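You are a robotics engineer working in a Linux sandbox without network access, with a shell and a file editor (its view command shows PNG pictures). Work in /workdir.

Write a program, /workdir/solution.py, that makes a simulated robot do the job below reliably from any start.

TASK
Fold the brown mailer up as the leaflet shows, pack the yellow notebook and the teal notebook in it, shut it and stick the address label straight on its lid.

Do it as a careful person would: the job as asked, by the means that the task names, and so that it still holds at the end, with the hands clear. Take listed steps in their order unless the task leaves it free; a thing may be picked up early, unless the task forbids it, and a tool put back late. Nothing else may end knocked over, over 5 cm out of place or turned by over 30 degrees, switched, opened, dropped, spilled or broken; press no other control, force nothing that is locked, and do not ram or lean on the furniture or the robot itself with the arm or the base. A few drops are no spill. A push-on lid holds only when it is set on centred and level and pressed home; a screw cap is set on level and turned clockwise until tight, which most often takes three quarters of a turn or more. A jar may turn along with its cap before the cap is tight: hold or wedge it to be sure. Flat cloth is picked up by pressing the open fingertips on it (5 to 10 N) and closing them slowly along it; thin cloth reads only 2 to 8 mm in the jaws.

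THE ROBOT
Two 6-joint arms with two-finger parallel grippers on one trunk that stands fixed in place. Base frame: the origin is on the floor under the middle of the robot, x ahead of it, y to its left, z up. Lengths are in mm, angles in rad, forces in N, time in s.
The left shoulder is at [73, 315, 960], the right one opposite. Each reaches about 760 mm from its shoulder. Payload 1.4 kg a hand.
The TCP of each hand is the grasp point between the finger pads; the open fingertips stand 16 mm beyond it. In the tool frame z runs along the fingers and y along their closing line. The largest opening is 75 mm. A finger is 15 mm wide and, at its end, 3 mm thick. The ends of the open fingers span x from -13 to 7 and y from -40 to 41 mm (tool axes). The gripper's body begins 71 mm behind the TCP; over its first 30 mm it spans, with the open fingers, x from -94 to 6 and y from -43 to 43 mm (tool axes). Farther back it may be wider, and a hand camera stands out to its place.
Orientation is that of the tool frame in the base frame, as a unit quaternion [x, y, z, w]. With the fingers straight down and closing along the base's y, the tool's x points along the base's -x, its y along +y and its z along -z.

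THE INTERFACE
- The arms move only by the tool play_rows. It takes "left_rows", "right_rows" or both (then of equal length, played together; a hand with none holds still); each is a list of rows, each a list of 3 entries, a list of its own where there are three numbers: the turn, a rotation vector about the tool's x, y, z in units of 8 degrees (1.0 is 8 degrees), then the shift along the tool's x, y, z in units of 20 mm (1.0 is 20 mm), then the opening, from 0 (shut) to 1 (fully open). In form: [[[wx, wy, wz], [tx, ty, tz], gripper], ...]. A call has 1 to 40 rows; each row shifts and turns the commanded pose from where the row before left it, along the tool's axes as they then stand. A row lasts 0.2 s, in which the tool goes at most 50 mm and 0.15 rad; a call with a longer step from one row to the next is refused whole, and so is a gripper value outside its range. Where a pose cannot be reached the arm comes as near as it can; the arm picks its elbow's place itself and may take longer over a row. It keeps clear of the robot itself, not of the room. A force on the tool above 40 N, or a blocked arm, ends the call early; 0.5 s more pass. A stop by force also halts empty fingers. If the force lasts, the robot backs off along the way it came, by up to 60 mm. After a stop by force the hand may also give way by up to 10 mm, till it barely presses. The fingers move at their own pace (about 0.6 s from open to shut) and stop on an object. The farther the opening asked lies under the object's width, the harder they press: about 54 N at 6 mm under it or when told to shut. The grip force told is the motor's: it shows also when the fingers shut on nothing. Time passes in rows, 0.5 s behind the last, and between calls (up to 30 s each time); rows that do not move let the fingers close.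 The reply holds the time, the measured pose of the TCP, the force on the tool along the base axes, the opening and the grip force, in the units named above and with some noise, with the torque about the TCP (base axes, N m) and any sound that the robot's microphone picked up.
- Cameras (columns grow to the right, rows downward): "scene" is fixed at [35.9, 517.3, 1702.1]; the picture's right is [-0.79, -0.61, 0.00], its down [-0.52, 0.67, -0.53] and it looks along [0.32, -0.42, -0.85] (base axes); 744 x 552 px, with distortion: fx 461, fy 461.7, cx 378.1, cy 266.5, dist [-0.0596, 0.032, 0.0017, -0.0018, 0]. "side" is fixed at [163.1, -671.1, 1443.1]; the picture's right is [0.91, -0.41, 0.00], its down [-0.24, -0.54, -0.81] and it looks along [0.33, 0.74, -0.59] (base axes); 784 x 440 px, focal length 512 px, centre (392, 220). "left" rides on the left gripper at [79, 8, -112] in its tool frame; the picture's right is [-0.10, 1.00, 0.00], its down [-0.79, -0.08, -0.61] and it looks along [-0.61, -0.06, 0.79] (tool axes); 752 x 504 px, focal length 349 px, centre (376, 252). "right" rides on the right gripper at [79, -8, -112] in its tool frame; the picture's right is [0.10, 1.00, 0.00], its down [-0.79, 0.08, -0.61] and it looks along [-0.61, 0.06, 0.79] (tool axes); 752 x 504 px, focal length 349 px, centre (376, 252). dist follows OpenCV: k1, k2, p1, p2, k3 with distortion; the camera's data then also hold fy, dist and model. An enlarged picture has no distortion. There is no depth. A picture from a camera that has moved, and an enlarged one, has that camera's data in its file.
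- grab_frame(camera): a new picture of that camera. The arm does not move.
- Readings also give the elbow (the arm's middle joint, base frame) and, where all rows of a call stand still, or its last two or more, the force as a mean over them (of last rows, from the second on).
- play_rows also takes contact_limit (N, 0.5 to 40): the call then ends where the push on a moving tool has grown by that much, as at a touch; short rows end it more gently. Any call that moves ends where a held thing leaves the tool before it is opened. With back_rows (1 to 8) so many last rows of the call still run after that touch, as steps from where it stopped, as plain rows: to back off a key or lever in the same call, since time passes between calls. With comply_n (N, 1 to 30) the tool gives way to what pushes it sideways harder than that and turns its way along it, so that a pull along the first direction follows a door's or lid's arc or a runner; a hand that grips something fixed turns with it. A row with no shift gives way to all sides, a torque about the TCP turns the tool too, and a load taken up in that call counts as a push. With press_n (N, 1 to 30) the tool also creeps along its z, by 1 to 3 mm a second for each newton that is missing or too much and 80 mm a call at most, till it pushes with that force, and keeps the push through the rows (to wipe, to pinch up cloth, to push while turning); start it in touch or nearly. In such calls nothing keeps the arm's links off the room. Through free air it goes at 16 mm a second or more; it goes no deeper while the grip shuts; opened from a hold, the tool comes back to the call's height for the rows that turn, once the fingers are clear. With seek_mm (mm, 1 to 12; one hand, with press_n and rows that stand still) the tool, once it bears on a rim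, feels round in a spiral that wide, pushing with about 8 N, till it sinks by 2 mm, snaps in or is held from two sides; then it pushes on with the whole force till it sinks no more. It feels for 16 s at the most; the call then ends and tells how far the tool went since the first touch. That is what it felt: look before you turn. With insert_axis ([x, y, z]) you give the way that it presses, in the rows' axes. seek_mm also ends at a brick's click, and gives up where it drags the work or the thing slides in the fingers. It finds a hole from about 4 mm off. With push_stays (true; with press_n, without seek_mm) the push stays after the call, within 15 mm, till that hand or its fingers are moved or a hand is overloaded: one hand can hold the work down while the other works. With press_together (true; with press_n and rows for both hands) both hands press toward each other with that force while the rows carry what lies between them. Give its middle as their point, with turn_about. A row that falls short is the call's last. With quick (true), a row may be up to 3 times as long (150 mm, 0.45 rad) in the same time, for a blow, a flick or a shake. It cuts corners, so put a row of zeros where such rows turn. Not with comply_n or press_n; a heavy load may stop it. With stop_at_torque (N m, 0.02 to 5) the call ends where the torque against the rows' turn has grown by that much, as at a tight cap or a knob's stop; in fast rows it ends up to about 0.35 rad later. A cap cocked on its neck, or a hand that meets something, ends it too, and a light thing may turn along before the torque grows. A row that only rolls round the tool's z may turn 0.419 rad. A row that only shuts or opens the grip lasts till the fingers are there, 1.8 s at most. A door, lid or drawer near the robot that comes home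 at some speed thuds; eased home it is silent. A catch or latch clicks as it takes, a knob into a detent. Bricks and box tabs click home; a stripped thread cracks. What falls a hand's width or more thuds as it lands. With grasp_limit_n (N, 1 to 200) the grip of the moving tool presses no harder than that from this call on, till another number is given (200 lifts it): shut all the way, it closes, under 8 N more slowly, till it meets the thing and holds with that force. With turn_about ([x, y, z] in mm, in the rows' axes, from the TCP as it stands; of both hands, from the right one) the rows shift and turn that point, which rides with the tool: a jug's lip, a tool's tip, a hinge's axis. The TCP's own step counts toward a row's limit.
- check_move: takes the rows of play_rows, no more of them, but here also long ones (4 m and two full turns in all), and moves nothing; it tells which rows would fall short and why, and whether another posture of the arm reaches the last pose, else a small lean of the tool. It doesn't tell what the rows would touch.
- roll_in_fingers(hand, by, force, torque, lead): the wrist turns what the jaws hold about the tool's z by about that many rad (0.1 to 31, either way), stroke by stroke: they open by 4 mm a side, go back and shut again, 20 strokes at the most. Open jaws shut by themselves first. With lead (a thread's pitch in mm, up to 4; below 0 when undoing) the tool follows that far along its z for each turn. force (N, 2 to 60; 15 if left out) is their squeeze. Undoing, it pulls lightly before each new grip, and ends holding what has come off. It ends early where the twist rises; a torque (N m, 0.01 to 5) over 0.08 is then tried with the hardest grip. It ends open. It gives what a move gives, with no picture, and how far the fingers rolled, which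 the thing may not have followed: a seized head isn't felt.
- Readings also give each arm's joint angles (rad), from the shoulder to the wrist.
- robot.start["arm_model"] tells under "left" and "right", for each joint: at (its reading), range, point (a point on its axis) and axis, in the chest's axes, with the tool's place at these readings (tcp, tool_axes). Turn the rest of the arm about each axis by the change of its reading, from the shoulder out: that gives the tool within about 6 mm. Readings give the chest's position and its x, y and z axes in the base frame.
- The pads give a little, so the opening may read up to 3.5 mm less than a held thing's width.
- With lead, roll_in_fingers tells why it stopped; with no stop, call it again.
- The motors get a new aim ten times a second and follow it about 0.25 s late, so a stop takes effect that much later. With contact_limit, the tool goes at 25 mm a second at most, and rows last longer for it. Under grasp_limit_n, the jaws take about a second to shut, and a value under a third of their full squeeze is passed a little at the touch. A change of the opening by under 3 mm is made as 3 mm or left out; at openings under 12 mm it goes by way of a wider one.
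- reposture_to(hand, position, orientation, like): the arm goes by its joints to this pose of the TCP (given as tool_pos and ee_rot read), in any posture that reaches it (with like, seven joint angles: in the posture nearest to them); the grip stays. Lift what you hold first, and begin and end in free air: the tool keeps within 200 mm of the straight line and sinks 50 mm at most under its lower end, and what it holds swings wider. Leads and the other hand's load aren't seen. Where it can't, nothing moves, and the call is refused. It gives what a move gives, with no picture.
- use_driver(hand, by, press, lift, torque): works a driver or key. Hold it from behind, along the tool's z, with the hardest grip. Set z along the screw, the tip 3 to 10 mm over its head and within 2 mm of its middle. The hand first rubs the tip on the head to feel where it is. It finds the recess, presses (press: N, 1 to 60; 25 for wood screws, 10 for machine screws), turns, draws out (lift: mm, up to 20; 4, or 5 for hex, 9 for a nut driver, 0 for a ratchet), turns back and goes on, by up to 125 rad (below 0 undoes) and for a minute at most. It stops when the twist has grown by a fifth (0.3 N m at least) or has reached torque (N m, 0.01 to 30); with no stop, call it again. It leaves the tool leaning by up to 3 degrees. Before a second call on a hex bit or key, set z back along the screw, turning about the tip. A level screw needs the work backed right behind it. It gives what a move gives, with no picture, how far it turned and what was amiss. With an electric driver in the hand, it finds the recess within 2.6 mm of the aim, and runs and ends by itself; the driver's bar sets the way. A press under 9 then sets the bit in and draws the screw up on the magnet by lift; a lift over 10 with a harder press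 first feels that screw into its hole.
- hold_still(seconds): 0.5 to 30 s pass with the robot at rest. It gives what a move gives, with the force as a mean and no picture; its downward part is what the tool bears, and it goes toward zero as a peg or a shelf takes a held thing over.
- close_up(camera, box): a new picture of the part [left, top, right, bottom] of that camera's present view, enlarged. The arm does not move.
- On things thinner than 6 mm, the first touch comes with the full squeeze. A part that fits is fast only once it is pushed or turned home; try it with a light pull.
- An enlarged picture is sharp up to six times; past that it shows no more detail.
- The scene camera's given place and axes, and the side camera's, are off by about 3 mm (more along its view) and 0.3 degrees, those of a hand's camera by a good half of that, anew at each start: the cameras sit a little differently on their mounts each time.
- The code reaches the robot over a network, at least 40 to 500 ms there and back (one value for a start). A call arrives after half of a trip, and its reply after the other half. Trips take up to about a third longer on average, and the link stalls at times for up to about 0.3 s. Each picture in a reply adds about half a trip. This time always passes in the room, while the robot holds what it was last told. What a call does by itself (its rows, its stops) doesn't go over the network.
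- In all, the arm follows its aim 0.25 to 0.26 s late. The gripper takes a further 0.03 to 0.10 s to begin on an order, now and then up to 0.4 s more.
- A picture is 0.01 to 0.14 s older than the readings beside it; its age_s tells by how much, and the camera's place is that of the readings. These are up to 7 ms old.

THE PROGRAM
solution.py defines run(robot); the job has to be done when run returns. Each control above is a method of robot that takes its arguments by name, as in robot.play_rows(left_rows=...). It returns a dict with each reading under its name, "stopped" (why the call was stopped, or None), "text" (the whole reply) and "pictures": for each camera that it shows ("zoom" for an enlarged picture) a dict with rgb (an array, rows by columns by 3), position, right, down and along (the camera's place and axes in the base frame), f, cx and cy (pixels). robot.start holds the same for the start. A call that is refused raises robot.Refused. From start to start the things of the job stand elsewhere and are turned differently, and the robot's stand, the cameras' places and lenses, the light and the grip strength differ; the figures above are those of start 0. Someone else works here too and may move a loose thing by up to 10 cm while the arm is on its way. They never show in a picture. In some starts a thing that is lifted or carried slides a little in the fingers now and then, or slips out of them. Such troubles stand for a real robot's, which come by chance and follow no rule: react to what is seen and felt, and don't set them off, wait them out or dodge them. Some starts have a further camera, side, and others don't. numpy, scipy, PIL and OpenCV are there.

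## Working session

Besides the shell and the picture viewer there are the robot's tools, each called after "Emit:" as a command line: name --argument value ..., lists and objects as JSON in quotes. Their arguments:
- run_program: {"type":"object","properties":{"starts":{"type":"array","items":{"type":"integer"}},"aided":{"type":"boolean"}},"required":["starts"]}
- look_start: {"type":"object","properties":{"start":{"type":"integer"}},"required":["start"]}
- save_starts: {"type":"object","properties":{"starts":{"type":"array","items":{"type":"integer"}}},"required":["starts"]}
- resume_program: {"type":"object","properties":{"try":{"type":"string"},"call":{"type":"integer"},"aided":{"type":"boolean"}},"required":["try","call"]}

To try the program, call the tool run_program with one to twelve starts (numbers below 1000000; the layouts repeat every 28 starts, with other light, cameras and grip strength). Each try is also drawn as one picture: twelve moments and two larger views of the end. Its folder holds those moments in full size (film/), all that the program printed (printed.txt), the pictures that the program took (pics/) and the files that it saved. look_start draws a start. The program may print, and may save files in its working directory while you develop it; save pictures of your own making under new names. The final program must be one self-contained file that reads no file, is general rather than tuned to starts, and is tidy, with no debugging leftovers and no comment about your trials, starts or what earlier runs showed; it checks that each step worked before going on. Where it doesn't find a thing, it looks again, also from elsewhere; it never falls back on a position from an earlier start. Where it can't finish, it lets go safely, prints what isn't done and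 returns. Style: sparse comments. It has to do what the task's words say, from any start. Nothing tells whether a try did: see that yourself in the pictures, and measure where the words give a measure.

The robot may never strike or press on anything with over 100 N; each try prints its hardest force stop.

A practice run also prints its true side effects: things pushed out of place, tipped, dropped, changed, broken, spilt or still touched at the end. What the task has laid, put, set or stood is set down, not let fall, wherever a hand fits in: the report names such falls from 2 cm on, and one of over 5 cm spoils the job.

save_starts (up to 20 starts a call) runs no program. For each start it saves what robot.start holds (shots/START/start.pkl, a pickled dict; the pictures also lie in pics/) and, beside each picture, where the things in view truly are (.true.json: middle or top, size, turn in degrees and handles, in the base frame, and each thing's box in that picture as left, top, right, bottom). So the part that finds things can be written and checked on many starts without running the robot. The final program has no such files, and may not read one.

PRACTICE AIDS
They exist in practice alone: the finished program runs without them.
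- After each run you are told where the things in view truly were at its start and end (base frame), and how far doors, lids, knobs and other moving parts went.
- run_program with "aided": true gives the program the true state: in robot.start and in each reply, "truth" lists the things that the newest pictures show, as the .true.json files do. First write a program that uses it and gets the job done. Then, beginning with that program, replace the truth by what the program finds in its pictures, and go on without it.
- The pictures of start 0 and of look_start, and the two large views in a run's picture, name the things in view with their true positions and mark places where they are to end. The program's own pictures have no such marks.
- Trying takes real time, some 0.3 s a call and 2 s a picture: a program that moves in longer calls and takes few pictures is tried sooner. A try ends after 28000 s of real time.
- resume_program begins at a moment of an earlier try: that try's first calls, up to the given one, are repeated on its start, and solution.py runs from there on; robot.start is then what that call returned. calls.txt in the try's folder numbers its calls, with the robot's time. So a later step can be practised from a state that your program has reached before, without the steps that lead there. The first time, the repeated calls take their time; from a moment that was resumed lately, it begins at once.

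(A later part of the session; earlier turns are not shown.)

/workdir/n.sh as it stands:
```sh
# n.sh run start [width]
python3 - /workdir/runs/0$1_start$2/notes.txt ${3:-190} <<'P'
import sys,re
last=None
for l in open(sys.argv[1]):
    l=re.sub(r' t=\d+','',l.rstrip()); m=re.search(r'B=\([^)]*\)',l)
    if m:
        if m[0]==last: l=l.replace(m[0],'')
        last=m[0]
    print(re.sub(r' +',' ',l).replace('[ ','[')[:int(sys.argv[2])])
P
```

```bash
cd /workdir && cat job.py; cat dev.py
```

```text
SAG = pose(rot(-0.1 * X)) @ pose(None, 31 * Y)  # from the grip to the middle of the hanging label


class Job(Folder):
    """Packs, shuts and labels the folded mailer, and leads through all steps."""
    # The front fingertip's y and height, the hand's lean and its opening, as a notebook is let down along that finger.
    RUNGS = ((8, 54.5, 40, 14), (3.5, 53, 36, 30), (-15.5, 35.5, 24, 50), (-22, 23, 22, 58), (-26, 7, 20, 62), (-39, 7, 11, 62), (-39, 75, 11, 62))

    def __init__(self, robot):
        super().__init__(robot)
        self.packed, self.source, self.laid, self.labelled = [], None, False, False

    def face(self, *stations, shun=()):
        self.settle((0, -90, stations), shun=shun)

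    def pack(self, colour):
        """Stands a notebook in the mailer and lowers it along the front finger."""
        rig, floor = self.rig, 1.5 + 8 * len(self.packed)
        side = 1 if self.holder[1, 3] > 0 else -1
        hand, arm = HANDS[side < 0], rig[HANDS[side < 0]]
        grip = lambda slant: at(tool(0, slant, 180), [0, 0, 23])
        leaning = lambda slant, y, rise: station(self.frame(side), pose(rot(X * np.radians(40)), [0, y, floor + 3 + rise]) @ up(47) @ grip(slant))
        rung = lambda slant, y, z, lean, width: station(self.frame(side), at(rot(X * np.radians(lean)) @ tool(0, slant, 180), [0, y, floor + z], TIP - width / 2 * Y), width / 75)
        book = lambda: self.holder @ pose(rot(Z * np.pi * (self.holder[0, 0] < 0)), SLOTS[colour]) @ np.diag([1., side, 1, 1])
        taking = lambda slant, rise: station(up(rise) @ book(), grip(slant), 0.45)
        self.face(([hand], leaning(20, 45, 60)), ([hand], rung(20, *self.RUNGS[4])), shun=[rig.bodies(hand, taking(25, 0))[0][:16]])
        self.find_holder()
        self.stock(colour)
        card = self.card('floor')
        make = lambda slant: [(s, card) for s in (taking(slant, 105), taking(slant, 0), leaning(slant, 45, 60))] + [(rung(slant, *r), []) for r in self.RUNGS[2:6]]
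        _, (slant,) = rig.either(make, [20], [25], [hand])
        self.stock()
        rig.travel(hand, *taking(slant, 50)[:2])
        rig.go(hand, taking(slant, 0), rest=2)
        rig.jaws(hand, 0, grasp_limit_n=40)
        self.note('gripped ' + self.told(colour), hand)  #DEV
        self.stock(colour)
        self.source = taking(slant, 0)[0]
        arm.load = [(BOOK, inv(self.source) @ self.holder @ pose(None, SLOTS[colour]))]
        self.check_grip(hand)
        rig.go(hand, taking(slant, 30)[0], taking(slant, 105)[0], step=15)
        self.check_grip(hand)
        rig.travel(hand, leaning(slant, 45, 60)[0], 0)
        self.note('above ' + self.told(colour), hand)  #DEV
        self.check_grip(hand)
        rig.go(hand, leaning(slant, 50, 6), leaning(slant, 56, 0), rest=2)
        arm.load = []
        for r in self.RUNGS:
            rig.go(hand, rung(slant, *r), step=8, grasp_limit_n=200)
            self.note(f'rung {r[0]} ' + self.told(colour), hand)  #DEV
        self.waiting.remove(colour)
        marks = patch(colour, 1, np.linspace(-40, 40, 7), np.linspace(-5, 30, 5), floor + 8.5)
        seen = likeness([self.eyes.regard(hand, self.B, marks)], marks, self.B)
        print('packed', colour, seen)  #DEV
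        if seen < 0.4:
            raise Stuck(f'the {colour} notebook does not show in the mailer')
        self.packed.append(colour)

    def check_grip(self, hand):
        if not 3.5 < self.rig[hand].width < 12:
            raise Stuck('the notebook is not in the fingers')

    def clasp(self, side, name, point, heading, opening, back=0, **angles):
        """The station with a panel between the jaws; heading is the fingers' direction in the flat blank."""
        P = panel_poses(np.eye(4), {**self.seen_from(side), **angles})[name]
        way = rot(Z * np.radians(heading))
        return station(self.frame(side), P @ at(aim(way @ X, way @ Y), np.array([*point, 0]) - back * way @ X), opening)

    def pin(self, side, stations):
        """The hand from the other side presses on the notebooks."""
        hand = HANDS[side > 0]
        self.face(*[([hand], s) for s in stations()], ([other(hand)], self.press(side, 'lid')))
        self.rig.park(hand)
        card = self.card('floor', back=self.angles['back'])
        self.hold_down(other(hand), side, 'lid', [(self.rig.bodies(hand, s), card) for s in stations()])

    def twist(self, hand, name, way, most):
        """Takes a flap of the lid between the jaws and turns it in."""
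        rig, start = self.rig, self.angles[name]
        rig.travel(hand, way(start, 0.6, 45)[0], 0.6)
        self.expect(**{name: (0, 0.54 * most, 80)})
        rig.go(hand, way(start, 0.6), rest=2)
        rig.jaws(hand, 0, grasp_limit_n=45)
        self.note('gripped', hand)  #DEV
        rig.go(hand, *[way(angle, 0) for angle in np.linspace(start, most, 9)], rest=12)
        self.note('twisted', hand)  #DEV
        rig.go(hand, *[way(angle, 0) for angle in np.linspace(most, 0.57 * most, 4)])
        rig.jaws(hand, 0.35, grasp_limit_n=200)
        rig.go(hand, way(0.57 * most, 0.35, 45))

    def curl(self, side, name, crease, outward, heading, leans, length, force, **outcomes):
        """Wipes a half-folded flap on toward the lid until the other finger is behind that. Returns the stations for going on."""
        rig, hand, turn = self.rig, HANDS[side > 0], rot(Z * np.radians(heading))
        P = panel_poses(np.eye(4), self.angles)['lid']

        def way(ahead, high, push=0, behind=2.0, lean=leans[-1]):
            R = rot(X * np.radians(max(0, lean - self.angles['lid']))) @ P[:3, :3] @ aim(turn @ X, turn @ Y)
            T = at(R, apply(P, np.r_[crease, ahead] + (high + 3) * outward), TIP - (ahead + behind) / 2 * Y * np.sign(R[1, 1]))
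            return station(self.frame(side), T, (ahead + behind) / 75, -push * force * np.round(P[:3, :3] @ outward))

        def arc(angle, push, behind):
            _, high, ahead = length * radial(angle)[0] - 12 * radial(max(angle, leans[0] + 7))[0]
            return way(ahead, high + 2, push, behind, np.interp(angle, [60, 105], leans))

        start = min(self.angles[name], 95)
        T, opening, _ = arc(start, 0, 14)
        self.approach(hand, pose(None, 22 * self.frame(side)[:3, :3] @ P[:3, :3] @ outward) @ T, opening)
        self.expect(**outcomes)
        for part in (np.linspace(start, 105, 7), (118, 130, 142)):
            pushes = [min(1, (angle - start) / 15, 1.05 * radial(angle)[0][2] + (angle < 90)) for angle in part]
            rig.go(hand, *[arc(angle, push, np.interp(angle, [90, 105, 120], [14, 7, 2])) for angle, push in zip(part, pushes)], step=5, turn=0.08)
            self.note('arc', hand)  #DEV
            if rig[hand].width > 75 * rig[hand].grip + 9:
                raise Stuck('the flap has slipped off the fingertip')
        return way

    def fold_wing(self, side):
        """Bends a wing in, then squeezes it against the lid so that it springs back less."""
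        rig, hand, name = self.rig, HANDS[side > 0], 'wing' + 'LR'[side > 0]
        way = lambda angle, *rest: self.clasp(side, 'wingR', (110, 192), 226, *rest, wingR=angle)
        self.pin(side, lambda: [way(112, 0), way(0, 0.6, 45)])
        if self.angles[name] < 45:
            self.twist(hand, name, way, 112)
            self.look([hand])
        if self.angles[name] >= 40:
            way = self.curl(side, name, (87.3, 182), X, 214, (0, 0), 39, 4.5, **{name: (30, 90, 125)}, lid=self.angles['lid'] + np.array([-10, 0, 12]))
            rig.go(hand, way(19, -35, 0.45), way(19, -39, 0.2), step=4, rest=1)
            self.note('wiped', hand)  #DEV
            rig.go(hand, way(19, -39, 0.1), grasp_limit_n=35)
            rig.wait(9)
            self.note('nipped', hand)  #DEV
            rig.go(hand, way(48, -35, 0, 4), step=4, grasp_limit_n=200)
            rig.go(hand, way(48, 25, 0, 8))
        self.lift(other(hand), 70)

    def fold_tuck(self):
        way = lambda angle, *rest: self.clasp(1, 'tuck', (25, 255), 232, *rest, tuck=angle, lid=np.interp(angle, [0, 50, 88], [self.angles['lid'], 7, -7]))
        self.pin(1, lambda: [way(88, 0), way(60, 0)])
        self.twist('right', 'tuck', way, 88)
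        self.expect(lid=self.angles['lid'] + np.array([-12, -2, 8]))
        self.lift('left', 70)

    def shut_way(self, lid, width, lean, force, depth=25):
        """Two fingertips astride the lid's front crease; the hand leans about the one that is on the lid, at a depth behind the crease."""
        tip = apply(panel_poses(np.eye(4), {**self.angles, 'lid': lid})['lid'], [8, 232 - depth, -1.5])
        T = standing(tool(180, np.interp(lid, [10, 45, 70], [38, 24, 10]), 0), -width / 2 * Y, width / 75)
        return station(self.B, pose(rot(X * np.radians(lean)), tip) @ T, width / 75, -force * Z)

    def shut(self):
        """Pinches the tuck flap in and bears straight down, which doesn't push the mailer away, until the flap is behind the front wall."""
        rig, hand, way, arm = self.rig, 'right', self.shut_way, self.rig['right']
        stations = [self.clasp(1, 'tuck', (10, 255), 232, 0.5, tuck=angle) for angle in (10, 60)]
        self.face(*[([hand], s) for s in stations + [way(6, 24, 4, 8), way(24, 24, 0, 5), way(76, 24, 52, 2), way(91, 35, -10, 11)]], *self.label_room())
        rig.park('left')
        self.curl(1, 'tuck', (10, 232), Y, 232, (60, 12), 43, 6, lid=(-10, 5, 60), tuck=(30, 70, 100))
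        for force in (5, 6, 7, 8, 9.5):
            rig.go(hand, way(6, 24, 4, force), step=3, turn=0.05, rest=1)
            depth = 121.5 - np.hypot(*apply(inv(self.B @ BACK @ up(48)) @ arm.bent(), TIP + [6.5, -arm.width / 2, 0])[1:])
            self.note(f"wiped {rig.reply[hand + '_grasp_force']} {depth:.1f}", hand)  #DEV
            if depth > 22:
                break
        depth = np.clip(depth, 18, 32)
        for lid, force in ((24, 5.5), (37, 4.2), (50, 3.3), (63, 2.9), (76, 2.7)):
            rig.go(hand, way(lid, 0.8 * depth + 3, lid - 23, force, depth), step=5, turn=0.05, rest=1)
            self.note(f"lid {lid} {rig.reply[hand + '_grasp_force']}", hand)  #DEV
        self.expect(lid=(0, 90, 95))
        for lid, more, lean, force in ((77, 2, 38, 2.7), (78, 4, 25, 3), (80, 7, 10, 3.5), (86, 10, -5, 4), (91, 10, -10, 5)):
            rig.go(hand, way(lid, depth + more, lean, force, depth), step=5, turn=0.07, rest=1)
            self.note(f'free {lid}', hand)  #DEV
        if (arm.bent() - arm.goal)[2, 3] < 18:
            rig.go(hand, way(91, depth + 10, -10, 11, depth))
            rig.wait(8)
            self.note('pressed', hand)  #DEV
        T = arm.true()
        rig.go(hand, (T, None, 0 * Z), up(15) @ T, up(70) @ T, step=6)

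    def on_lid(self):
        return self.B @ pose(None, [0, 1.75, 49.5])

    def laying(self, grip, lay, height, back=0.0):
        """The tool pose that holds the label's near end over its place while the far end lies on the lid."""
        slide = 73.5 - np.sqrt(73.5 ** 2 - min(height, 73.5 * np.sin(np.radians(lay + 5))) ** 2)
        return self.on_lid() @ pose(rot(-X * np.radians(lay)), [0, slide - back - 31, height]) @ grip

    def taking(self, grip, pitch, bend, shift=0 * Z):
        """The tool pose that holds the label's overhang, bent up from a line across it."""
        return self.feeder @ pose(rot(-X * np.radians(pitch)), np.add([0, bend, 73.5], shift)) @ pose(None, (-31 - bend) * Y) @ grip

    def label_grip(self, *places):
        """The hand, its grip, and the slopes at which it can take the label and bring it to some places over the lid."""
        rig, hand, taking, found = self.rig, HANDS[int(self.feeder[1, 3] < 0)], self.taking, []
        grip = lambda slant, camera: at(rot(Z * np.radians(slant)) @ aim(Y, camera * X), 0 * Z)
        mate = rig.bodies(other(hand), (rig.home(other(hand)), 1, 0 * Z))
        for camera in (-rig[hand].s, rig[hand].s):
            def make(pitch, slant, lay):
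                G = grip(slant, camera)
                poses = [(taking(G, pitch, -31), 0.48), (taking(G, pitch, -31) @ up(-30), 0.48), (taking(G, pitch, -18, [0, -25, 45]), 0)]
                poses += [(self.laying(G, lay, *place), 0) for place in places]
                return [((T, opening, 0 * Z), mate, []) for T, opening in poses]

            found.append((*rig.fit(hand, make, [36, -15 * camera, 35], [24, 30, 20]), camera))
            if found[-1][0] > 5:
                break
        mark, (pitch, slant, lay), camera = max(found, key=lambda option: option[0])
        if mark == -np.inf:
            raise Stuck('there is no room to take the label')
        return hand, grip(slant, camera), pitch, lay

    def label_room(self):
        """What the hands must reach for labelling. The mailer is easier to turn while it is open."""
        with contextlib.suppress(Stuck):
            hand, G, _, lay = self.label_grip()
            return [([hand], (self.laying(G, lay, height), 0, 0 * Z)) for height in (6, 75)]
        return []

    def take_label(self, hand, G, pitch):
        """Takes the label by its overhang and peels it off."""
        rig, taking = self.rig, self.taking
        rig.park(other(hand))
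        rig.travel(hand, taking(G, pitch, -31) @ up(-30), 0.48, rest=3)
        view = self.eyes.shoot(hand)
        for edge in (4, 1.5):
            seen, self.feeder = polish([view], label_marks(edge), self.feeder, (edge / 2, edge / 4), 0.5)
        self.found('label near', self.feeder, [seen])  #DEV
        if seen < 0.15:
            self.feeder[2, 3] = TABLE + 1.5
            raise Stuck('the label is not where it was')
        rig.go(hand, taking(G, pitch, -31), step=8, rest=2)
        rig.go(hand, (taking(G, pitch, -18), 0.1), step=2, grasp_limit_n=25)
        rig.jaws(hand, 0)
        self.note('gripped ' + self.told_label(), hand)  #DEV
        self.source = taking(G, pitch, -18)
        rig.go(hand, *[taking(G, pitch, -18, shift) for shift in ([0, -8, 18], [0, -16, 42], [0, -21, 68])], step=5, rest=1)
        self.note('peeled ' + self.told_label(), hand)  #DEV
        rig[hand].load = [(LABEL, inv(G) @ pose(None, 31 * Y))]

    def measure_grip(self, hand, G):
        """The grip on the label as the other hand's camera sees it, against the lid."""
        arm = self.rig[hand]
        load, arm.load, T = arm.load, [], arm.true() @ inv(G) @ SAG
        self.rig.things['label'] = [(LABEL, T)]
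        try:
            view = self.eyes.regard(other(hand), T, label_marks(3, 1.5), (), T[2, :3], 0.98)
        finally:
            arm.load = load
            del self.rig.things['label']
        for edge in (8, 4, 1.5):
            seen, T = polish([view], label_marks(edge, 1.5, 'white'), T, (edge / 2, edge / 4))
        self.found('label held', T, [seen])  #DEV
        if seen < 0.35:
            raise Stuck('the label is not in the fingers')
        return SAG @ inv(T) @ arm.goal

    def label(self):
        rig = self.rig
        self.find_feeder()
        side = 1 if self.feeder[1, 3] < 0 else -1
        helper = HANDS[side < 0]
        pressing = lambda force: lambda x: station(self.on_lid() @ np.diag([side, 1., 1, 1]), standing(tool(*x[2:]), [*x[:2], 0]), 0, -force * Z)
        try:
            hand, G, pitch, lay = self.label_grip((6, 0), (75, 0), (10, 30))
        except Stuck:
            self.face(([helper], pressing(6)([-5, 18, 0, 25, 300])), *self.label_room())
            raise
        self.take_label(hand, G, pitch)
        rig.travel(hand, self.laying(G, lay, 73.5 * np.sin(np.radians(lay + 5)) + 22), 0, rest=3, pace=0.6)
        self.note('above ' + self.told_label(), hand)  #DEV
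        G = self.measure_grip(hand, G)
        way = lambda height, back=0, opening=0: (self.laying(G, lay, height, back), opening, 0 * Z)
        mates = [(rig.bodies(hand, s), []) for s in (way(5), way(70), way(12, 0, 0.25), way(12, 35, 0.25))]
        self.hold(helper, pressing(7), [-62, 15, 0, 30, 300], [12, 27, 60, 20, 70], mates)
        self.expect(lid=(20, 90, 95))
        rig[hand].load = []
        for height in (55, 35, 20, 5):
            rig.go(hand, way(height), step=5, rest=1)
            self.note(f'down {height} ' + self.told_label(), hand)  #DEV
        self.lift(helper, 12)
        self.hold(helper, pressing(6), [-5, 20, 0, 28, 300], [10, 10, 60, 18, 70], mates[:1] + mates[2:])
        rig.go(hand, way(9, 0, 0.2), rest=3, grasp_limit_n=200)
        rig.go(hand, way(9, 35, 0.2), step=3, rest=1)
        self.note('let go ' + self.told_label(), hand, helper)  #DEV
        self.laid = True
        self.lift(helper, 30)

    def smooth_label(self):
        """Dabs the label down row by row, since wiping would drag the mailer along, and checks where it is."""
        rig = self.rig
        way = lambda lean, y, rise=0, force=0: station(self.on_lid(), standing(tool(90, lean, 270), [0, y, rise], 0.45), 0.45, -force * Z)
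        self.face(*[(HANDS, way(15, y, 0, 6)) for y in (36, -36)])
        hand, (lean,) = rig.either(lambda lean: [(way(lean, y, 0, 6), []) for y in (36, -36)], [15], [25])
        self.approach(hand, *way(lean, 36, 20)[:2])
        rig.go(hand, *[way(lean, y, *moment) for y in np.linspace(36, -36, 8) for moment in ((6, 0), (0, 0), (0, 7), (0, 7), (0, 0), (6, 0))], step=8)
        self.note('dabbed ' + self.told_label(), hand)  #DEV
        self.lift(hand)
        T = self.on_lid()
        view = self.eyes.regard(hand, T, label_marks(3, 1.5))
        for edge in (10, 5, 1.5):
            seen, T = polish([view], label_marks(edge, 1.5, 'white'), T, (edge / 2, edge / 4))
        off = inv(self.on_lid()) @ T
        self.found('label stuck', T, [seen, *off[:2, 3], np.degrees(yaw_of(off))])  #DEV
        self.labelled = seen > 0.5
        if self.labelled and (np.hypot(*off[:2, 3]) > 12 or abs(yaw_of(off)) > 0.14):
            print('Not done well: the label is off the middle of the lid, or askew.')

    def let_go(self):
        """After a mishap: puts back what a hand holds, opens the fingers and lifts both hands."""
        rig = self.rig
        for hand, arm in rig.arms.items():
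            with contextlib.suppress(Stuck):
                if arm.load and (arm.width > 3.5 or arm.load[0][0] is LABEL):
                    if np.linalg.norm((arm.true() - self.source)[:3, 3]) > 20:
                        rig.travel(hand, up(105) @ self.source)
                    rig.go(hand, self.source, step=8)
            arm.load, arm.tip = [], TIP
            with contextlib.suppress(Stuck):
                rig.go(hand, (arm.true(), min(1, max(arm.grip, arm.width / 75 + 0.3)), 0 * Z), rest=2, grasp_limit_n=200)
                if arm.true()[2, 3] < TABLE + 210:
                    self.lift(hand, 70)
        if self.holder is not None:
            self.stock()

    def step(self, what, done, move, *numbers):
        """Makes a move, looks at what came of it, and makes it again until it has worked."""
        for attempt in range(5):
            if done():
                return
            self.wary = not attempt
            self.begin(what, attempt)  #DEV
            try:
                move(*numbers)
            except Stuck as trouble:
                print(f'Trying again to {what}: {trouble}.')
                self.let_go()
            with contextlib.suppress(Stuck):
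                self.rig.clear()
            if self.rig.floor == TABLE:
                self.look()
        if not done():
            raise Stuck(f'could not {what}')

    def steps(self):
        past = lambda name, angle: lambda: self.angles[name] > angle or self.closed()
        yield 'find the things', lambda: self.rig.floor == TABLE, self.survey
        yield 'lift the front wall', past('front', 12), self.lift_front
        yield 'fold the back wall', past('back', 76), self.fold_back
        yield 'fold the front wall', past('front', 76), self.fold_front
        for side in (1, -1):
            yield 'lift a side flap', lambda: self.side_lifted(side), self.lift_side, side
            yield 'fold a side wall', lambda: 'LR'[side > 0] in self.locked, self.fold_side, side
        for colour in SLOTS:
            yield f'pack the {colour} notebook', lambda: colour not in self.waiting, self.pack, colour
        for side in (-1, 1):
            yield 'fold a wing of the lid', past('wing' + 'LR'[side > 0], 85), self.fold_wing, side
        yield 'bend the tuck flap', past('tuck', 35), self.fold_tuck
        yield 'shut the lid', self.closed, self.shut
        yield 'stick the label on', lambda: self.laid, self.label
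        yield 'shut the lid', self.closed, self.shut
        yield 'smooth the label down', lambda: self.labelled, self.smooth_label
        yield 'shut the lid', self.closed, self.shut


def run(robot):
    job = Job(robot)
    try:
        for step in job.steps():
            job.step(*step)
    except (Stuck, robot.Refused) as trouble:
        print(f'Not done, nor what comes after it: {trouble}.')
        job.let_go()
    with contextlib.suppress(Stuck):
        job.rig.clear()


import pickle, time, io, base64, zlib, traceback
_out=[]
def print(*a): _out.append(' '.join(str(x) for x in a))
class Log:
    def __init__(s,robot):
        s.r=robot; s.start=robot.start; s.Refused=robot.Refused; s.n=0; s.truth={}; s.fresh=set(); s.log=[('start',{},s.strip(robot.start))]
    def strip(s,r):
        s.fresh={t['name'] for t in r.get('truth',[])}
        for t in r.get('truth',[]): s.truth[t['name']]=t
        d={k:v for k,v in r.items() if k!='pictures'}
        d['pictures']={c:{k:v for k,v in p.items() if k!='rgb'} for c,p in r.get('pictures',{}).items()}
        return d
    def __getattr__(s,n):
        f=getattr(s.r,n)
        def g(**k):
            r=f(**k); s.n+=1
            for l in r.get('text','').split('\n'):
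                if 'out of reach' in l or 'sound' in l or 'stopped' in l or 'heard' in l or 'click' in l: print(f'  [{s.n}]',l[:12],'..',l[-110:])
            s.log.append((n,k,s.strip(r))); return r
        return g
def freeze(obj):
    class P(pickle.Pickler):
        def persistent_id(s,o):
            if isinstance(o,Log): return 'robot'
            if isinstance(o,type) and globals().get(o.__name__) is o and o is not Rot: return 'c'+o.__name__
            if isinstance(o,np.ndarray) and o.size>150000: return 'big'
    b=io.BytesIO(); P(b,4).dump(obj); return zlib.compress(b.getvalue())
def thaw(data,robot):
    class U(pickle.Unpickler):
        def persistent_load(s,p): return robot if p=='robot' else None if p=='big' else globals()[p[1:]]
    return U(io.BytesIO(zlib.decompress(data))).load()
SHORT={'front wall':'front','back wall':'back','lid':'lid','tuck flap':'tuck'}
for _s,_t in (('right','R'),('left','L')):
    SHORT.update({_s+' '+a:b+_t for a,b in (('front ear','fear'),('back ear','bear'),('outer wall','outer'),('wall top','top'),('inner wall','inner'),('lid wing','wing'))})
def true_state(truth,fresh=None):
    m=truth['brown mailer']; A={}; P=[[0,0,0]]; Q=[m['centre']]
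    for k,t in truth.items():
        if k[13:] in SHORT: A[SHORT[k[13:]]]=t['now']
    for k,t in truth.items():
        n=SHORT.get(k[13:])
        if n and PANELS[n][0]=='floor' and (fresh is None or k in fresh): P.append(PANELS[n][1]); Q.append(t['pivot'])
    P,Q=np.array(P,float),np.array(Q,float); y0=np.radians(m['yaw'])
    x,_=solve(lambda x:(apply(flat_pose(*x),P)-Q)[:,:2].ravel(),[*m['centre'][:2],y0],[.1,.1,.001],(np.r_[m['centre'][:2],y0],[9,9,.015]),scale=1)
    return flat_pose(*x),A
def felt(a):
    links=a.links(a.q); tip=apply(links[-1]@a.tool,TIP)
    J=np.array([np.cross(T[:3,:3]@ax,tip-apply(T,p))/1000 for T,ax,p in zip(links,a.axes,a.points)])
    tau=a.STIFF*(a.ik(a.cmd)[0]-a.q-a.DRAG*a.way); w=1/(a.STIFF*a.DRAG)
    return np.linalg.lstsq(J*w[:,None],tau*w,rcond=None)[0]
KEYS=['x','y','yaw']+NAMES[1:]
def diff(a,b,lim=1.9): return ' '.join(f'{k}{d:+.1f}' for k,d in zip(KEYS,a-b) if abs(d)>(lim if k not in KEYS[:3] else .9))
class Dev(Job):
    G=np.eye(4); HELP=True
    def state(s):
        r=s.rig.robot; B,A=true_state(r.truth,r.fresh); return s.G@B,A
    def note(s,tag,*hands):
        r=s.rig.robot; rep=s.rig.reply; t=f"{tag} #{r.n}"
        if 'brown mailer' in r.truth and s.B is not None:
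            B,A=s.state(); m=r.truth['brown mailer']
            t+=f" B=({B[0,3]:.1f},{B[1,3]:.1f},{np.degrees(yaw_of(B)):.1f}"+(f" z{m['centre'][2]:.0f} t{m['tilt']}" if m['tilt'] or m['centre'][2]>762 else '')+") "
            old=s.__dict__.setdefault('said',{})
            t+=' '.join(f'{k}={v:.0f}' for k,v in A.items() if abs(v-old.get(k,0))>.9); old.update({k:v for k,v in A.items() if abs(v-old.get(k,0))>.9})
        for h in hands:
            a=s.rig[h]; R=s.B[:3,:3]
            e=(apply(a.true(),TIP)-apply(a.goal,TIP))@R if a.goal is not None else None
            t+=f" |{h[0]} e={e} F={felt(a)@R} w={a.width:.0f}"
        print(t)
    def begin(s,what,attempt): print(f"== {what} {attempt} #{s.rig.robot.n} t={s.rig.reply['t']:.0f} real={time.time()-T0:.0f} cpu={time.process_time():.0f}")
    def looked(s,q,fit,views,sure):
        r=s.rig.robot; t=f"look q={q:.2f} n={fit.sought.sum():.0f} {''.join(v.camera[:2] for v in views)}{'' if sure else ' unsure'}"
        LOOKS.append(dict(n=r.n,shots=[v.shot for v in views],mean=fit.mean,sigma=fit.sigma,loose=dict(s.loose),locked=list(s.locked),state=fit.state.copy(),B=s.B,angles=dict(s.angles),q=q))
        if 'brown mailer' not in r.truth: return print(t,fit.state[:3],{k:round(fit.state[KEYS.index(k)]) for k in s.loose})
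        B,A=s.state(); fresh={SHORT.get(k[13:]) for k in r.fresh}
        true=np.r_[B[:2,3],fit.state[2]+np.degrees(wrap(yaw_of(B)-np.radians(fit.state[2]))),[A[n] if n in fresh and fit.sigma[KEYS.index(n)]>.5 else fit.state[KEYS.index(n)] for n in NAMES[1:]]]
        LOOKS[-1]['true']=true; d=np.abs(fit.state-true); t+=' err: '+diff(fit.state,true)
        if s.HELP and 'brown mailer' in r.fresh and q>.6 and (d[:3].max()>6 or d[3:].max()>12): fit.state[:]=true; t+=' OVERRIDE'
        s.note(t)
    def glanced(s,t): print(f'glance {t.found.sum():.0f}/{t.sought.sum():.0f}',diff(t.state,t.mean))
    def found(s,what,T,seen):
        r=s.rig.robot; t=f'found {what} #{r.n} {T[:3,3]} {np.degrees(yaw_of(T)):.1f} {np.round(np.array(seen,float),2).tolist()}'
        if 'label' in what and 'address label' in r.truth:
            l=r.truth['address label']; c=apply(s.G,l['centre']); p=T[:3,3]+(73.5*Z if what in('label','label near') else 0)
            t+=f" err {p-c} {np.degrees(wrap(yaw_of(T)-yaw_of(s.G)-np.radians(l['yaw']))):.1f}"
        if 'holder' in what:
            for c in s.waiting:
                if c+' notebook' in r.truth: t+=f" {c} {(apply(T,SLOTS[c])-apply(s.G,r.truth[c+' notebook']['centre']))@T[:3,:3]}"
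        print(t)
    def told(s,name):
        t=s.rig.robot.truth.get(name+' notebook'); return f"{apply(inv(s.B)@s.G,t['centre'])} tilt{t['tilt']}" if t else ''
    def told_label(s):
        t=s.rig.robot.truth.get('address label')
        if not t or 'brown mailer' not in s.rig.robot.truth: return ''
        B=inv(s.G)@s.state()[0]; return f"L{apply(inv(B),t['centre'])} yaw{np.degrees(wrap(np.radians(t['yaw'])-yaw_of(B))):.0f} tilt{t['tilt']}"
    def find_holder(s,views=()):
        r=s.rig.robot
        if len(views) and 'brown mailer' in r.truth: s.G=s.B@inv(true_state(r.truth)[0]); print('G',(s.B-true_state(r.truth)[0])[:2,3],np.degrees(yaw_of(s.G)).round(2))
        Job.find_holder(s,views)
_shoot=Eyes.shoot
def shoot(eyes,camera,*a,**k):
    v=_shoot(eyes,camera,*a,**k); r=eyes.robot; v.shot=len(SHOTS)
    SHOTS.append(dict(n=r.n,camera=camera,T=v.T,gain=v.gain,hidden=np.packbits(v.hidden>0),q={h:(eyes.rig[h].q,eyes.rig[h].width,eyes.rig[h].errors) for h in HANDS},truth=dict(r.truth),fresh=r.fresh))
    return v
Mover.wall=500; Arm.rests=3; Job.laid=False
SHOTS=[]; LOOKS=[]; Eyes.shoot=shoot; T0=time.time(); UNTIL=None
def keep(robot,job):
    pickle.dump(robot.log,open('log.pkl','wb')); open('shots.pkl','wb').write(zlib.compress(pickle.dumps((SHOTS,job and job.G,LOOKS)))); open('notes.txt','w').write('\n'.join(_out)+'\n')
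def run(robot):
    robot=Log(robot); job=None
    try:
        if STATE:
            job,robot.n,robot.truth=thaw(base64.b64decode(STATE),robot); job.rig.take(robot.start); robot.strip(robot.start)
        else: job=Dev(robot)
        for k,step in enumerate(job.steps()):
            if step[1](): continue
            if UNTIL and k>UNTIL: break
            job.step(*step)
            if not k: print('rim',job.rig.rim,'depth',job.depth,job.rig.depth)
            job.rig.take(robot.hold_still(seconds=.5))
            open(f'ck_{k}_{robot.n}.pkl','wb').write(freeze((job,robot.n,robot.truth)))
        job.rig.clear(); job.begin('END',0); job.note(job.told_label()+job.told('teal')+job.told('yellow'))
    except Stuck as e: print('STUCK',e)
    except Exception: print(traceback.format_exc()[-1200:])
    finally: keep(robot,job)
```

```bash
cd /workdir && bash n.sh 76 848493 230 | head -150
```

```text
== find the things 0 #0 real=0 cpu=1
blank 2.0128844 [421.8 71.8]
cal scene 1.0 346
cal side 0.62 226
cal left [235, 210, 225, 164, 201, 196, 229, 191, 242]
cal right [225, 164, 197, 213, 179, 204, 229, 174, 204]
cal [436.5 72.8] -117.11388625571875 [0.23, 0.2, 0.79, 1.15, 0.57, 0.36, 0.43, 0.24, 0.45, 0.41, 0.19, 0.41, 0.28, 0.37, 0.31, 0.27, 0.3, 0.25, 0.38, 0.27]
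G [9.3 -2. ] -0.26
found notebook holder #54 [499.8 446. 761.5] -20.3 [0.99] teal [-2.7 2.2 0. ] yellow [-2.4 1.9 0. ]
found notebook holder #57 [502.3 447.2 761.5] -19.1 [0.96, 0.95] teal [-0.1 4.2 0. ] yellow [-0.9 3.9 0. ]
found label #59 [577.4 139.2 761.5] 134.3 [0.34] err [166.7 424.1 0. ] -151.5
found label #61 [578.7 139.2 761.5] 128.6 [0.34, 0.09] err [168. 424.1 0. ] -157.2
found label #63 [595.4 111. 761.5] 145.8 [0.19, -0.0, 0.34] err [184.7 395.9 0. ] -140.0
found label #65 [604.1 121.4 761.5] 134.6 [0.29, 0.06, 0.37, 0.02] err [193.4 406.3 0. ] -151.2
found label #67 [386.2 218.8 761.5] 132.5 [0.31, 0.21, 0.36, 0.0, -0.02] err [-24.5 503.7 0. ] -153.2
found label #70 [412.4 -281.2 761.5] -72.3 [0.03, -0.0, 0.0, 0.0, 0.35, 0.62] err [1.7 3.7 0. ] 2.0
found label #72 [412.3 -281.3 761.5] -73.4 [0.03, -0.0, 0.0, 0.0, 0.35, 0.62, 0.77] err [1.6 3.6 0. ] 0.8
look q=0.94 n=476 lesc err: x+1.7 #76 B=(436.5,72.8,-117.1)
rim 313.5 depth 721.2158927585872 746.2158927585872
== lift the front wall 0 #77 real=195 cpu=22
settle [438.2 72.9 -117.2] 33576 -> [415 150 170] 19 26
glance 60/62 x-1.3
dragged 4.0 to [415. 135. 180.] #83 B=(424.2,138.9,-154.2) |l e=[7.9 7.3 2.1] F=[2. -3.6 -11.5] w=74
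look q=0.91 n=483 lesc err: x+0.9 #87 B=(423.0,138.2,-154.2)
settle [423.9 138.1 -154. ] 7383 -> [415 150 170] 16 28
dragged 3.0 to [415. 150. 170.] #91 B=(428.6,145.4,179.9) |l e=[-2.9 6.8 1.6] F=[4.3 -0.7 -11.3] w=75
look q=0.93 n=367 lesc err: #94 
settle [428.3 145.2 180. ] 23 -> None 7 30
fit left [-50. 0. 28.] 20.0
 [98] stopped in r .. ol passed its limit at 40 N (the readings are from after the stop); the commanded pose is now the measured one
Trying again to lift the front wall: stopped in row 9 (left hand): the force on the tool passed its limit at 40 N (the readings are from after the stop); the commanded pose is now the measured one.
resync left 0 [-2.4 -1.9 -15.8]
resync left 1 [-2.7 -1. -0.4]
look q=0.94 n=530 lesc err: x+1.3 y+1.0 #107 B=(429.0,145.6,-180.0) front=14
== fold the back wall 0 #108 real=351 cpu=28
settle [430.3 146.6 180. ] 23 -> None 3 3
resync left 2 [-0.7 -0.5 1.3]
resync right 2 [1.1 0.4 -1.4]
fit left [12.8 -33.6 100.1 52.9 7.5] 20.0
glance 92/100 tuck-2.4
pried #117 back=5 lid=6 |r e=[0.3 -3.5 0.6] F=[-0.1 -6.2 0.3] w=75
pried #121 B=(429.3,145.6,-180.0) back=-0 lid=0 |r e=[-3.7 -19.5 1.3] F=[0.5 0. -0.1] w=75
look q=0.94 n=428 risc err: y+1.2 #126 B=(429.3,145.4,-180.0)
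pried #130 back=6 lid=6 |r e=[-0.4 -3.9 2.2] F=[-0.1 -6.1 -0.5] w=75
pried #134 back=22 lid=16 tuck=3 |r e=[1.1 -3.2 -1.1] F=[0. -3.4 -1. ] w=75
look q=0.93 n=442 risc err: y+1.0 tuck+2.5 #139 back=6 lid=4 tuck=1
under #141 |r e=[-1.6 4.2 0.5] F=[0.2 -0.7 -0.6] w=0 |l e=[4.3 -0.9 -2.6] F=[-0. 2.4 -17.5] w=0
sweep 31 lag 1 rho 203/199 R 1.3 #142 back=20 lid=14
sweep 51 lag -0 rho 196/195 R 1.5 #143 back=38 lid=18 tuck=3
sweep 73 lag 0 rho 184/183 R 1.4 #144 back=58 lid=19
sweep 93 lag -1 rho 168/157 R 1.5 #145 back=81 lid=18 tuck=2
sweep 110 lag 1 rho 133/128 R 1.3 #146 back=99 lid=16
slid #147 B=(429.2,145.4,180.0) back=122 lid=9 |r e=[0.3 -12. 6. ] F=[0. -0.8 -3.8] w=0
sweep 128 lag -4 rho 51/40 R 5.0 #148 back=131
sweep 146 lag 10 rho 51/40 R 4.7 #149 bearR=-4 back=136
sweep 150 lag 11 rho 52/40 R 5.5 #150 bearR=-9 back=139 bearL=-9
sweep 153 lag 12 rho 51/40 R 6.4 #151 bearR=-15 back=142 bearL=-15 lid=8
sweep 155 lag 13 rho 52/40 R 7.3 #152 bearR=-19 back=143 bearL=-19 lid=6
sweep 155 lag 12 rho 52/40 R 8.3 #153 bearR=-22 back=144 bearL=-22 lid=5
sweep 155 lag 11 rho 52/40 R 9.3 #154 bearR=-26 back=146 bearL=-26 lid=3 tuck=0
over #155 bearR=-28 bearL=-28 |r e=[-1.6 -4. 8.8] F=[-0.3 -4. -10.6] w=0 |l e=[3.5 -0.7 -2.4] F=[0.2 2.3 -17.6] w=0
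look q=0.91 n=538 lesi err: #162 B=(429.5,145.3,179.8) bearR=-13 back=88 lid=6
== fold the front wall 0 #163 real=553 cpu=34
settle [429.1 145.9 179.9] 23 -> None 3 2
fit right [55.3 9.6 198.2 22.4 7.5] 18.3
resync right 9 [-1.7 4.9 3.1]
glance 93/96 x+1.8 y-1.6
touch #169 B=(429.3,145.4,-180.0) front=14 back=84 |l e=[1.5 -0. 0.5] F=[-0. 4.3 -2.3] w=0 |r e=[5.7 3.5 -4.7] F=[-0.2 -4.5 -25.2] w=0
sweep 30 lag -3 rho 44/43 R 5.0 #170 B=(429.6,144.6,179.6) front=34
sweep 49 lag 8 rho 42/41 R 4.7 #171 B=(429.6,144.4,179.6) front=44
sweep 57 lag 1 rho 40/40 R 5.4 #172 front=59
sweep 72 lag -4 rho 39/39 R 5.5 #173 B=(429.8,144.4,179.5) front=75
sweep 92 lag 5 rho 38/37 R 5.2 #174 front=85
sweep 103 lag -1 rho 38/37 R 5.6 #175 front=102
sweep 120 lag -3 rho 38/36 R 5.5 #176 front=122
sweep 139 lag 5 rho 39/36 R 5.3 #177 fearR=-2 front=136 fearL=-2
sweep 150 lag 14 rho 39/36 R 5.6 #178 fearR=-7 front=138 fearL=-7
sweep 152 lag 14 rho 39/36 R 6.6 #179 fearR=-13 front=141 fearL=-13
sweep 154 lag 14 rho 40/36 R 7.6 #180 fearR=-17 front=143 fearL=-17
sweep 155 lag 16 rho 40/36 R 8.6 #181 fearR=-22 front=144 fearL=-22
sweep 155 lag 14 rho 40/36 R 9.7 #182 B=(429.8,144.2,179.3) fearR=-26 front=146 fearL=-26
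over #183 fearR=-30 front=147 fearL=-30 |l e=[1.5 -2. 5.9] F=[-0.6 5.2 -12.5] w=0 |r e=[6. 3.4 -4.8] F=[-0.2 -4.5 -25.2] w=0
look q=0.91 n=575 lesc err: y+1.0 #190 B=(429.7,143.5,179.6) fearR=-14 front=88 back=83 fearL=-14
== lift a side flap 0 #191 real=634 cpu=37
settle [429.4 144.5 179.7] 26605 -> [400 90 270] 20 10
fit left [21.5 -5.1 5.1 5.4] 20.0
glance 104/108
gripped #195 B=(429.3,143.8,179.1) front=92 bearL=-13 |l e=[1.3 0. -3.9] F=[-0.3 -0.1 1.5] w=2
look q=0.92 n=640 lesc err: #201 B=(399.1,92.3,-90.3) front=88
settle [399.2 92. -90.3] 11 -> None -2 11
fit right [22.9 17.5 31.1] 20.0
pinched 5.3 #206 B=(398.8,88.7,-89.9) innerR=29 topR=14 |r e=[3.5 -3.4 -2.2] F=[-2.4 0.1 -19.8] w=58
look q=0.90 n=659 lesc unsure err: x+1.5 #210 B=(398.7,88.9,-90.1) innerR=9 topR=0
look q=0.91 n=778 lescri unsure err: x+1.7 #211 
== fold a side wall 0 #212 real=695 cpu=43
settle [400.4 89.7 -89.9] 10 -> None -10 1
fit right [130.7 35.6 212.3 0.1] 20.0
fit right [140.6 22.2 215.3 0.2] 20.0
fit left [-67. -18.4 28.9 28.9 322.5] 20.0
glance 91/95
ear #218 B=(398.8,88.5,-90.0) bearR=146 back=78 |r e=[1.3 3.8 3.9] F=[-1.5 0.8 -1.8] w=0
ear #222 B=(398.8,88.2,-90.1) fearR=147 front=84 bearR=85 |r e=[1.4 -4.4 -1.4] F=[-0.3 -0.2 -0.1] w=0
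look q=0.91 n=598 risc err: back-4.3 lid+5.9 #226 B=(398.9,88.1,-90.1) fearR=86
fit right [42.5 16.9 225.2] 20.0
straight #228 B=(403.0,88.0,-88.3) front=92 |r e=[-1.7 10.9 2.5] F=[-0.1 1.9 -0.2] w=0
fit right [102.3 32.7 205.8] 20.0
straight #231 B=(403.0,87.9,-88.1) front=88 back=92 lid=20 tuck=2 |r e=[2.5 2.4 -3.1] F=[0.8 -2.1 1.4] w=0
look q=0.91 n=575 risc err: y+1.0 #235 B=(403.0,87.6,-88.1) back=88 lid=8
under #237 B=(403.0,87.5,-88.2) |r e=[2.9 -0.9 1.3] F=[-5. 0.2 -3.6] w=0 |l e=[-1.3 -0.1 -0.3] F=[2.3 -0.3 -19.4] w=0
sweep 24 lag 2 rho 102/99 R 1.8 #238 innerR=22 topR=9 outerR=6
sweep 42 lag 3 rho 97/97 R 2.2 #239 B=(403.8,87.5,-88.2) innerR=29 topR=14 outerR=17
sweep 58 lag -4 rho 93/92 R 2.9 #240 B=(404.5,87.9,-87.8) innerR=35 topR=19 outerR=38
sweep 83 lag -8 rho 79/75 R 2.1 #241 fearR=88 innerR=29 topR=16 outerR=73 bearR=88
sweep 90 lag -3 rho 73/68 R 0.9 #242 B=(404.5,87.5,-87.8) innerR=25 topR=14 outerR=80
broken #243 fearR=90 innerR=36 topR=41 outerR=90 bearR=90 |r e=[-23.2 -1.7 -0. ] F=[-0.7 -1.4 -2.1] w=52
broken #244 topR=52 outerR=89 |r e=[-14.8 0.7 -3.7] F=[1.7 -1.2 -2.5] w=52
rolled #245 topR=66 outerR=90 |r e=[-1.6 0.3 -2.2] F=[-0.3 -0.4 -1.4] w=52
wiped #246 B=(404.8,87.5,-87.6) innerR=54 topR=99 |r e=[-0.1 3.4 3.8] F=[-0.2 0. -2.3] w=28
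tilt 0 0 25 #248 innerR=104 topR=69 |r e=[-2.1 2.2 4.5] F=[0.3 -0.4 -0.1] w=12
tilt 0 -3 25 #249 innerR=110 |r e=[-0.5 2.5 4.8] F=[-0.4 0.2 0.8] w=9
tilt 6 0 25 #250 B=(404.7,87.1,-87.5) innerR=106 topR=74 |r e=[-1. 3.6 5.5] F=[0.8 -0.5 1.6] w=10
 [251] heard: click .. heard: click, click
tilt 12 5 25 #251 B=(405.0,87.1,-87.5) innerR=100 topR=80 |r e=[-1.1 3.4 4. ] F=[0.3 0.1 -3.7] w=13
ridge #256 innerR=97 topR=82 |r e=[2.3 -4.2 -1.8] F=[-0.2 0.7 -15.8] w=0
look q=0.84 n=553 lesi err: x+1.0 #263 B=(405.1,87.1,-87.5) outerR=89
== lift a side flap 0 #264 real=886 cpu=54
settle [406.1 87.8 -87.6] 18 -> [400 -15 270] 4 2
fit left [0. 0. 0. 0.] 20.0
glance 64/79
gripped #268 B=(404.8,87.1,-87.7 z763 t1) |l e=[-2.1 -0.7 -1.4] F=[0.2 -0.1 0.5] w=3
resync left 17 [-0.8 0.4 6.2]
look q=0.88 n=572 lesc err: #274 B=(399.1,-16.2,-89.8)
settle [398.8 -16.7 -90.1] 1 -> None -12 3
fit left [23.9 23. 30.5] 9.3
pinched 7.9 #278 B=(398.7,-13.0,-90.2) innerL=32 topL=12 tuck=1 |l e=[-0.7 -4.2 2.2] F=[1.5 1.3 -22. ] w=60
look q=0.87 n=583 lesc unsure err: y-0.9 topL+5.7 innerL-3.8 #283 innerL=11 topL=1
look q=0.89 n=708 lescri unsure err: topL+6.4 innerL-3.4 #284 
== fold a side wall 0 #285 real=954 cpu=60
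settle [399.6 -12.6 -90.1] 1 -> None -19 1
fit left [130.7 34.3 211.6 0.2] 20.0
fit left [138.1 23.9 203.2 0.2] 19.9
fit right [-44.8 -25.9 49.6 30.8 278.1] 13.2
glance 211/220
ear #292 B=(399.1,-12.9,-90.3) bearL=148 |l e=[-0.4 3.7 0.6] F=[0.4 0.2 -0.4] w=0
ear #296 fearL=147 bearL=87 |l e=[-2.8 -2.4 -2.2] F=[0.8 -0.7 -0.1] w=0
look q=0.89 n=480 lesc err: #300 B=(399.2,-12.8,-90.3) fearL=86
under #302 B=(399.3,-12.7,-90.1) |l e=[-3.9 -0. 2.5] F=[5.2 0.3 -3.4] w=0 |r e=[3.9 -4.2 -2.7] F=[-2.5 -0.3 -18. ] w=0
sweep 25 lag 1 rho 100/97 R 1.8 #303 outerL=4 innerL=28 topL=10
sweep 44 lag 4 rho 95/95 R 2.1 #304 outerL=16 innerL=34 topL=14
sweep 60 lag -3 rho 89/90 R 2.8 #305 B=(399.8,-12.9,-90.3) outerL=35 innerL=46 topL=17Exception ignored on flushing sys.stdout:
BrokenPipeError: [Errno 32] Broken pipe
```

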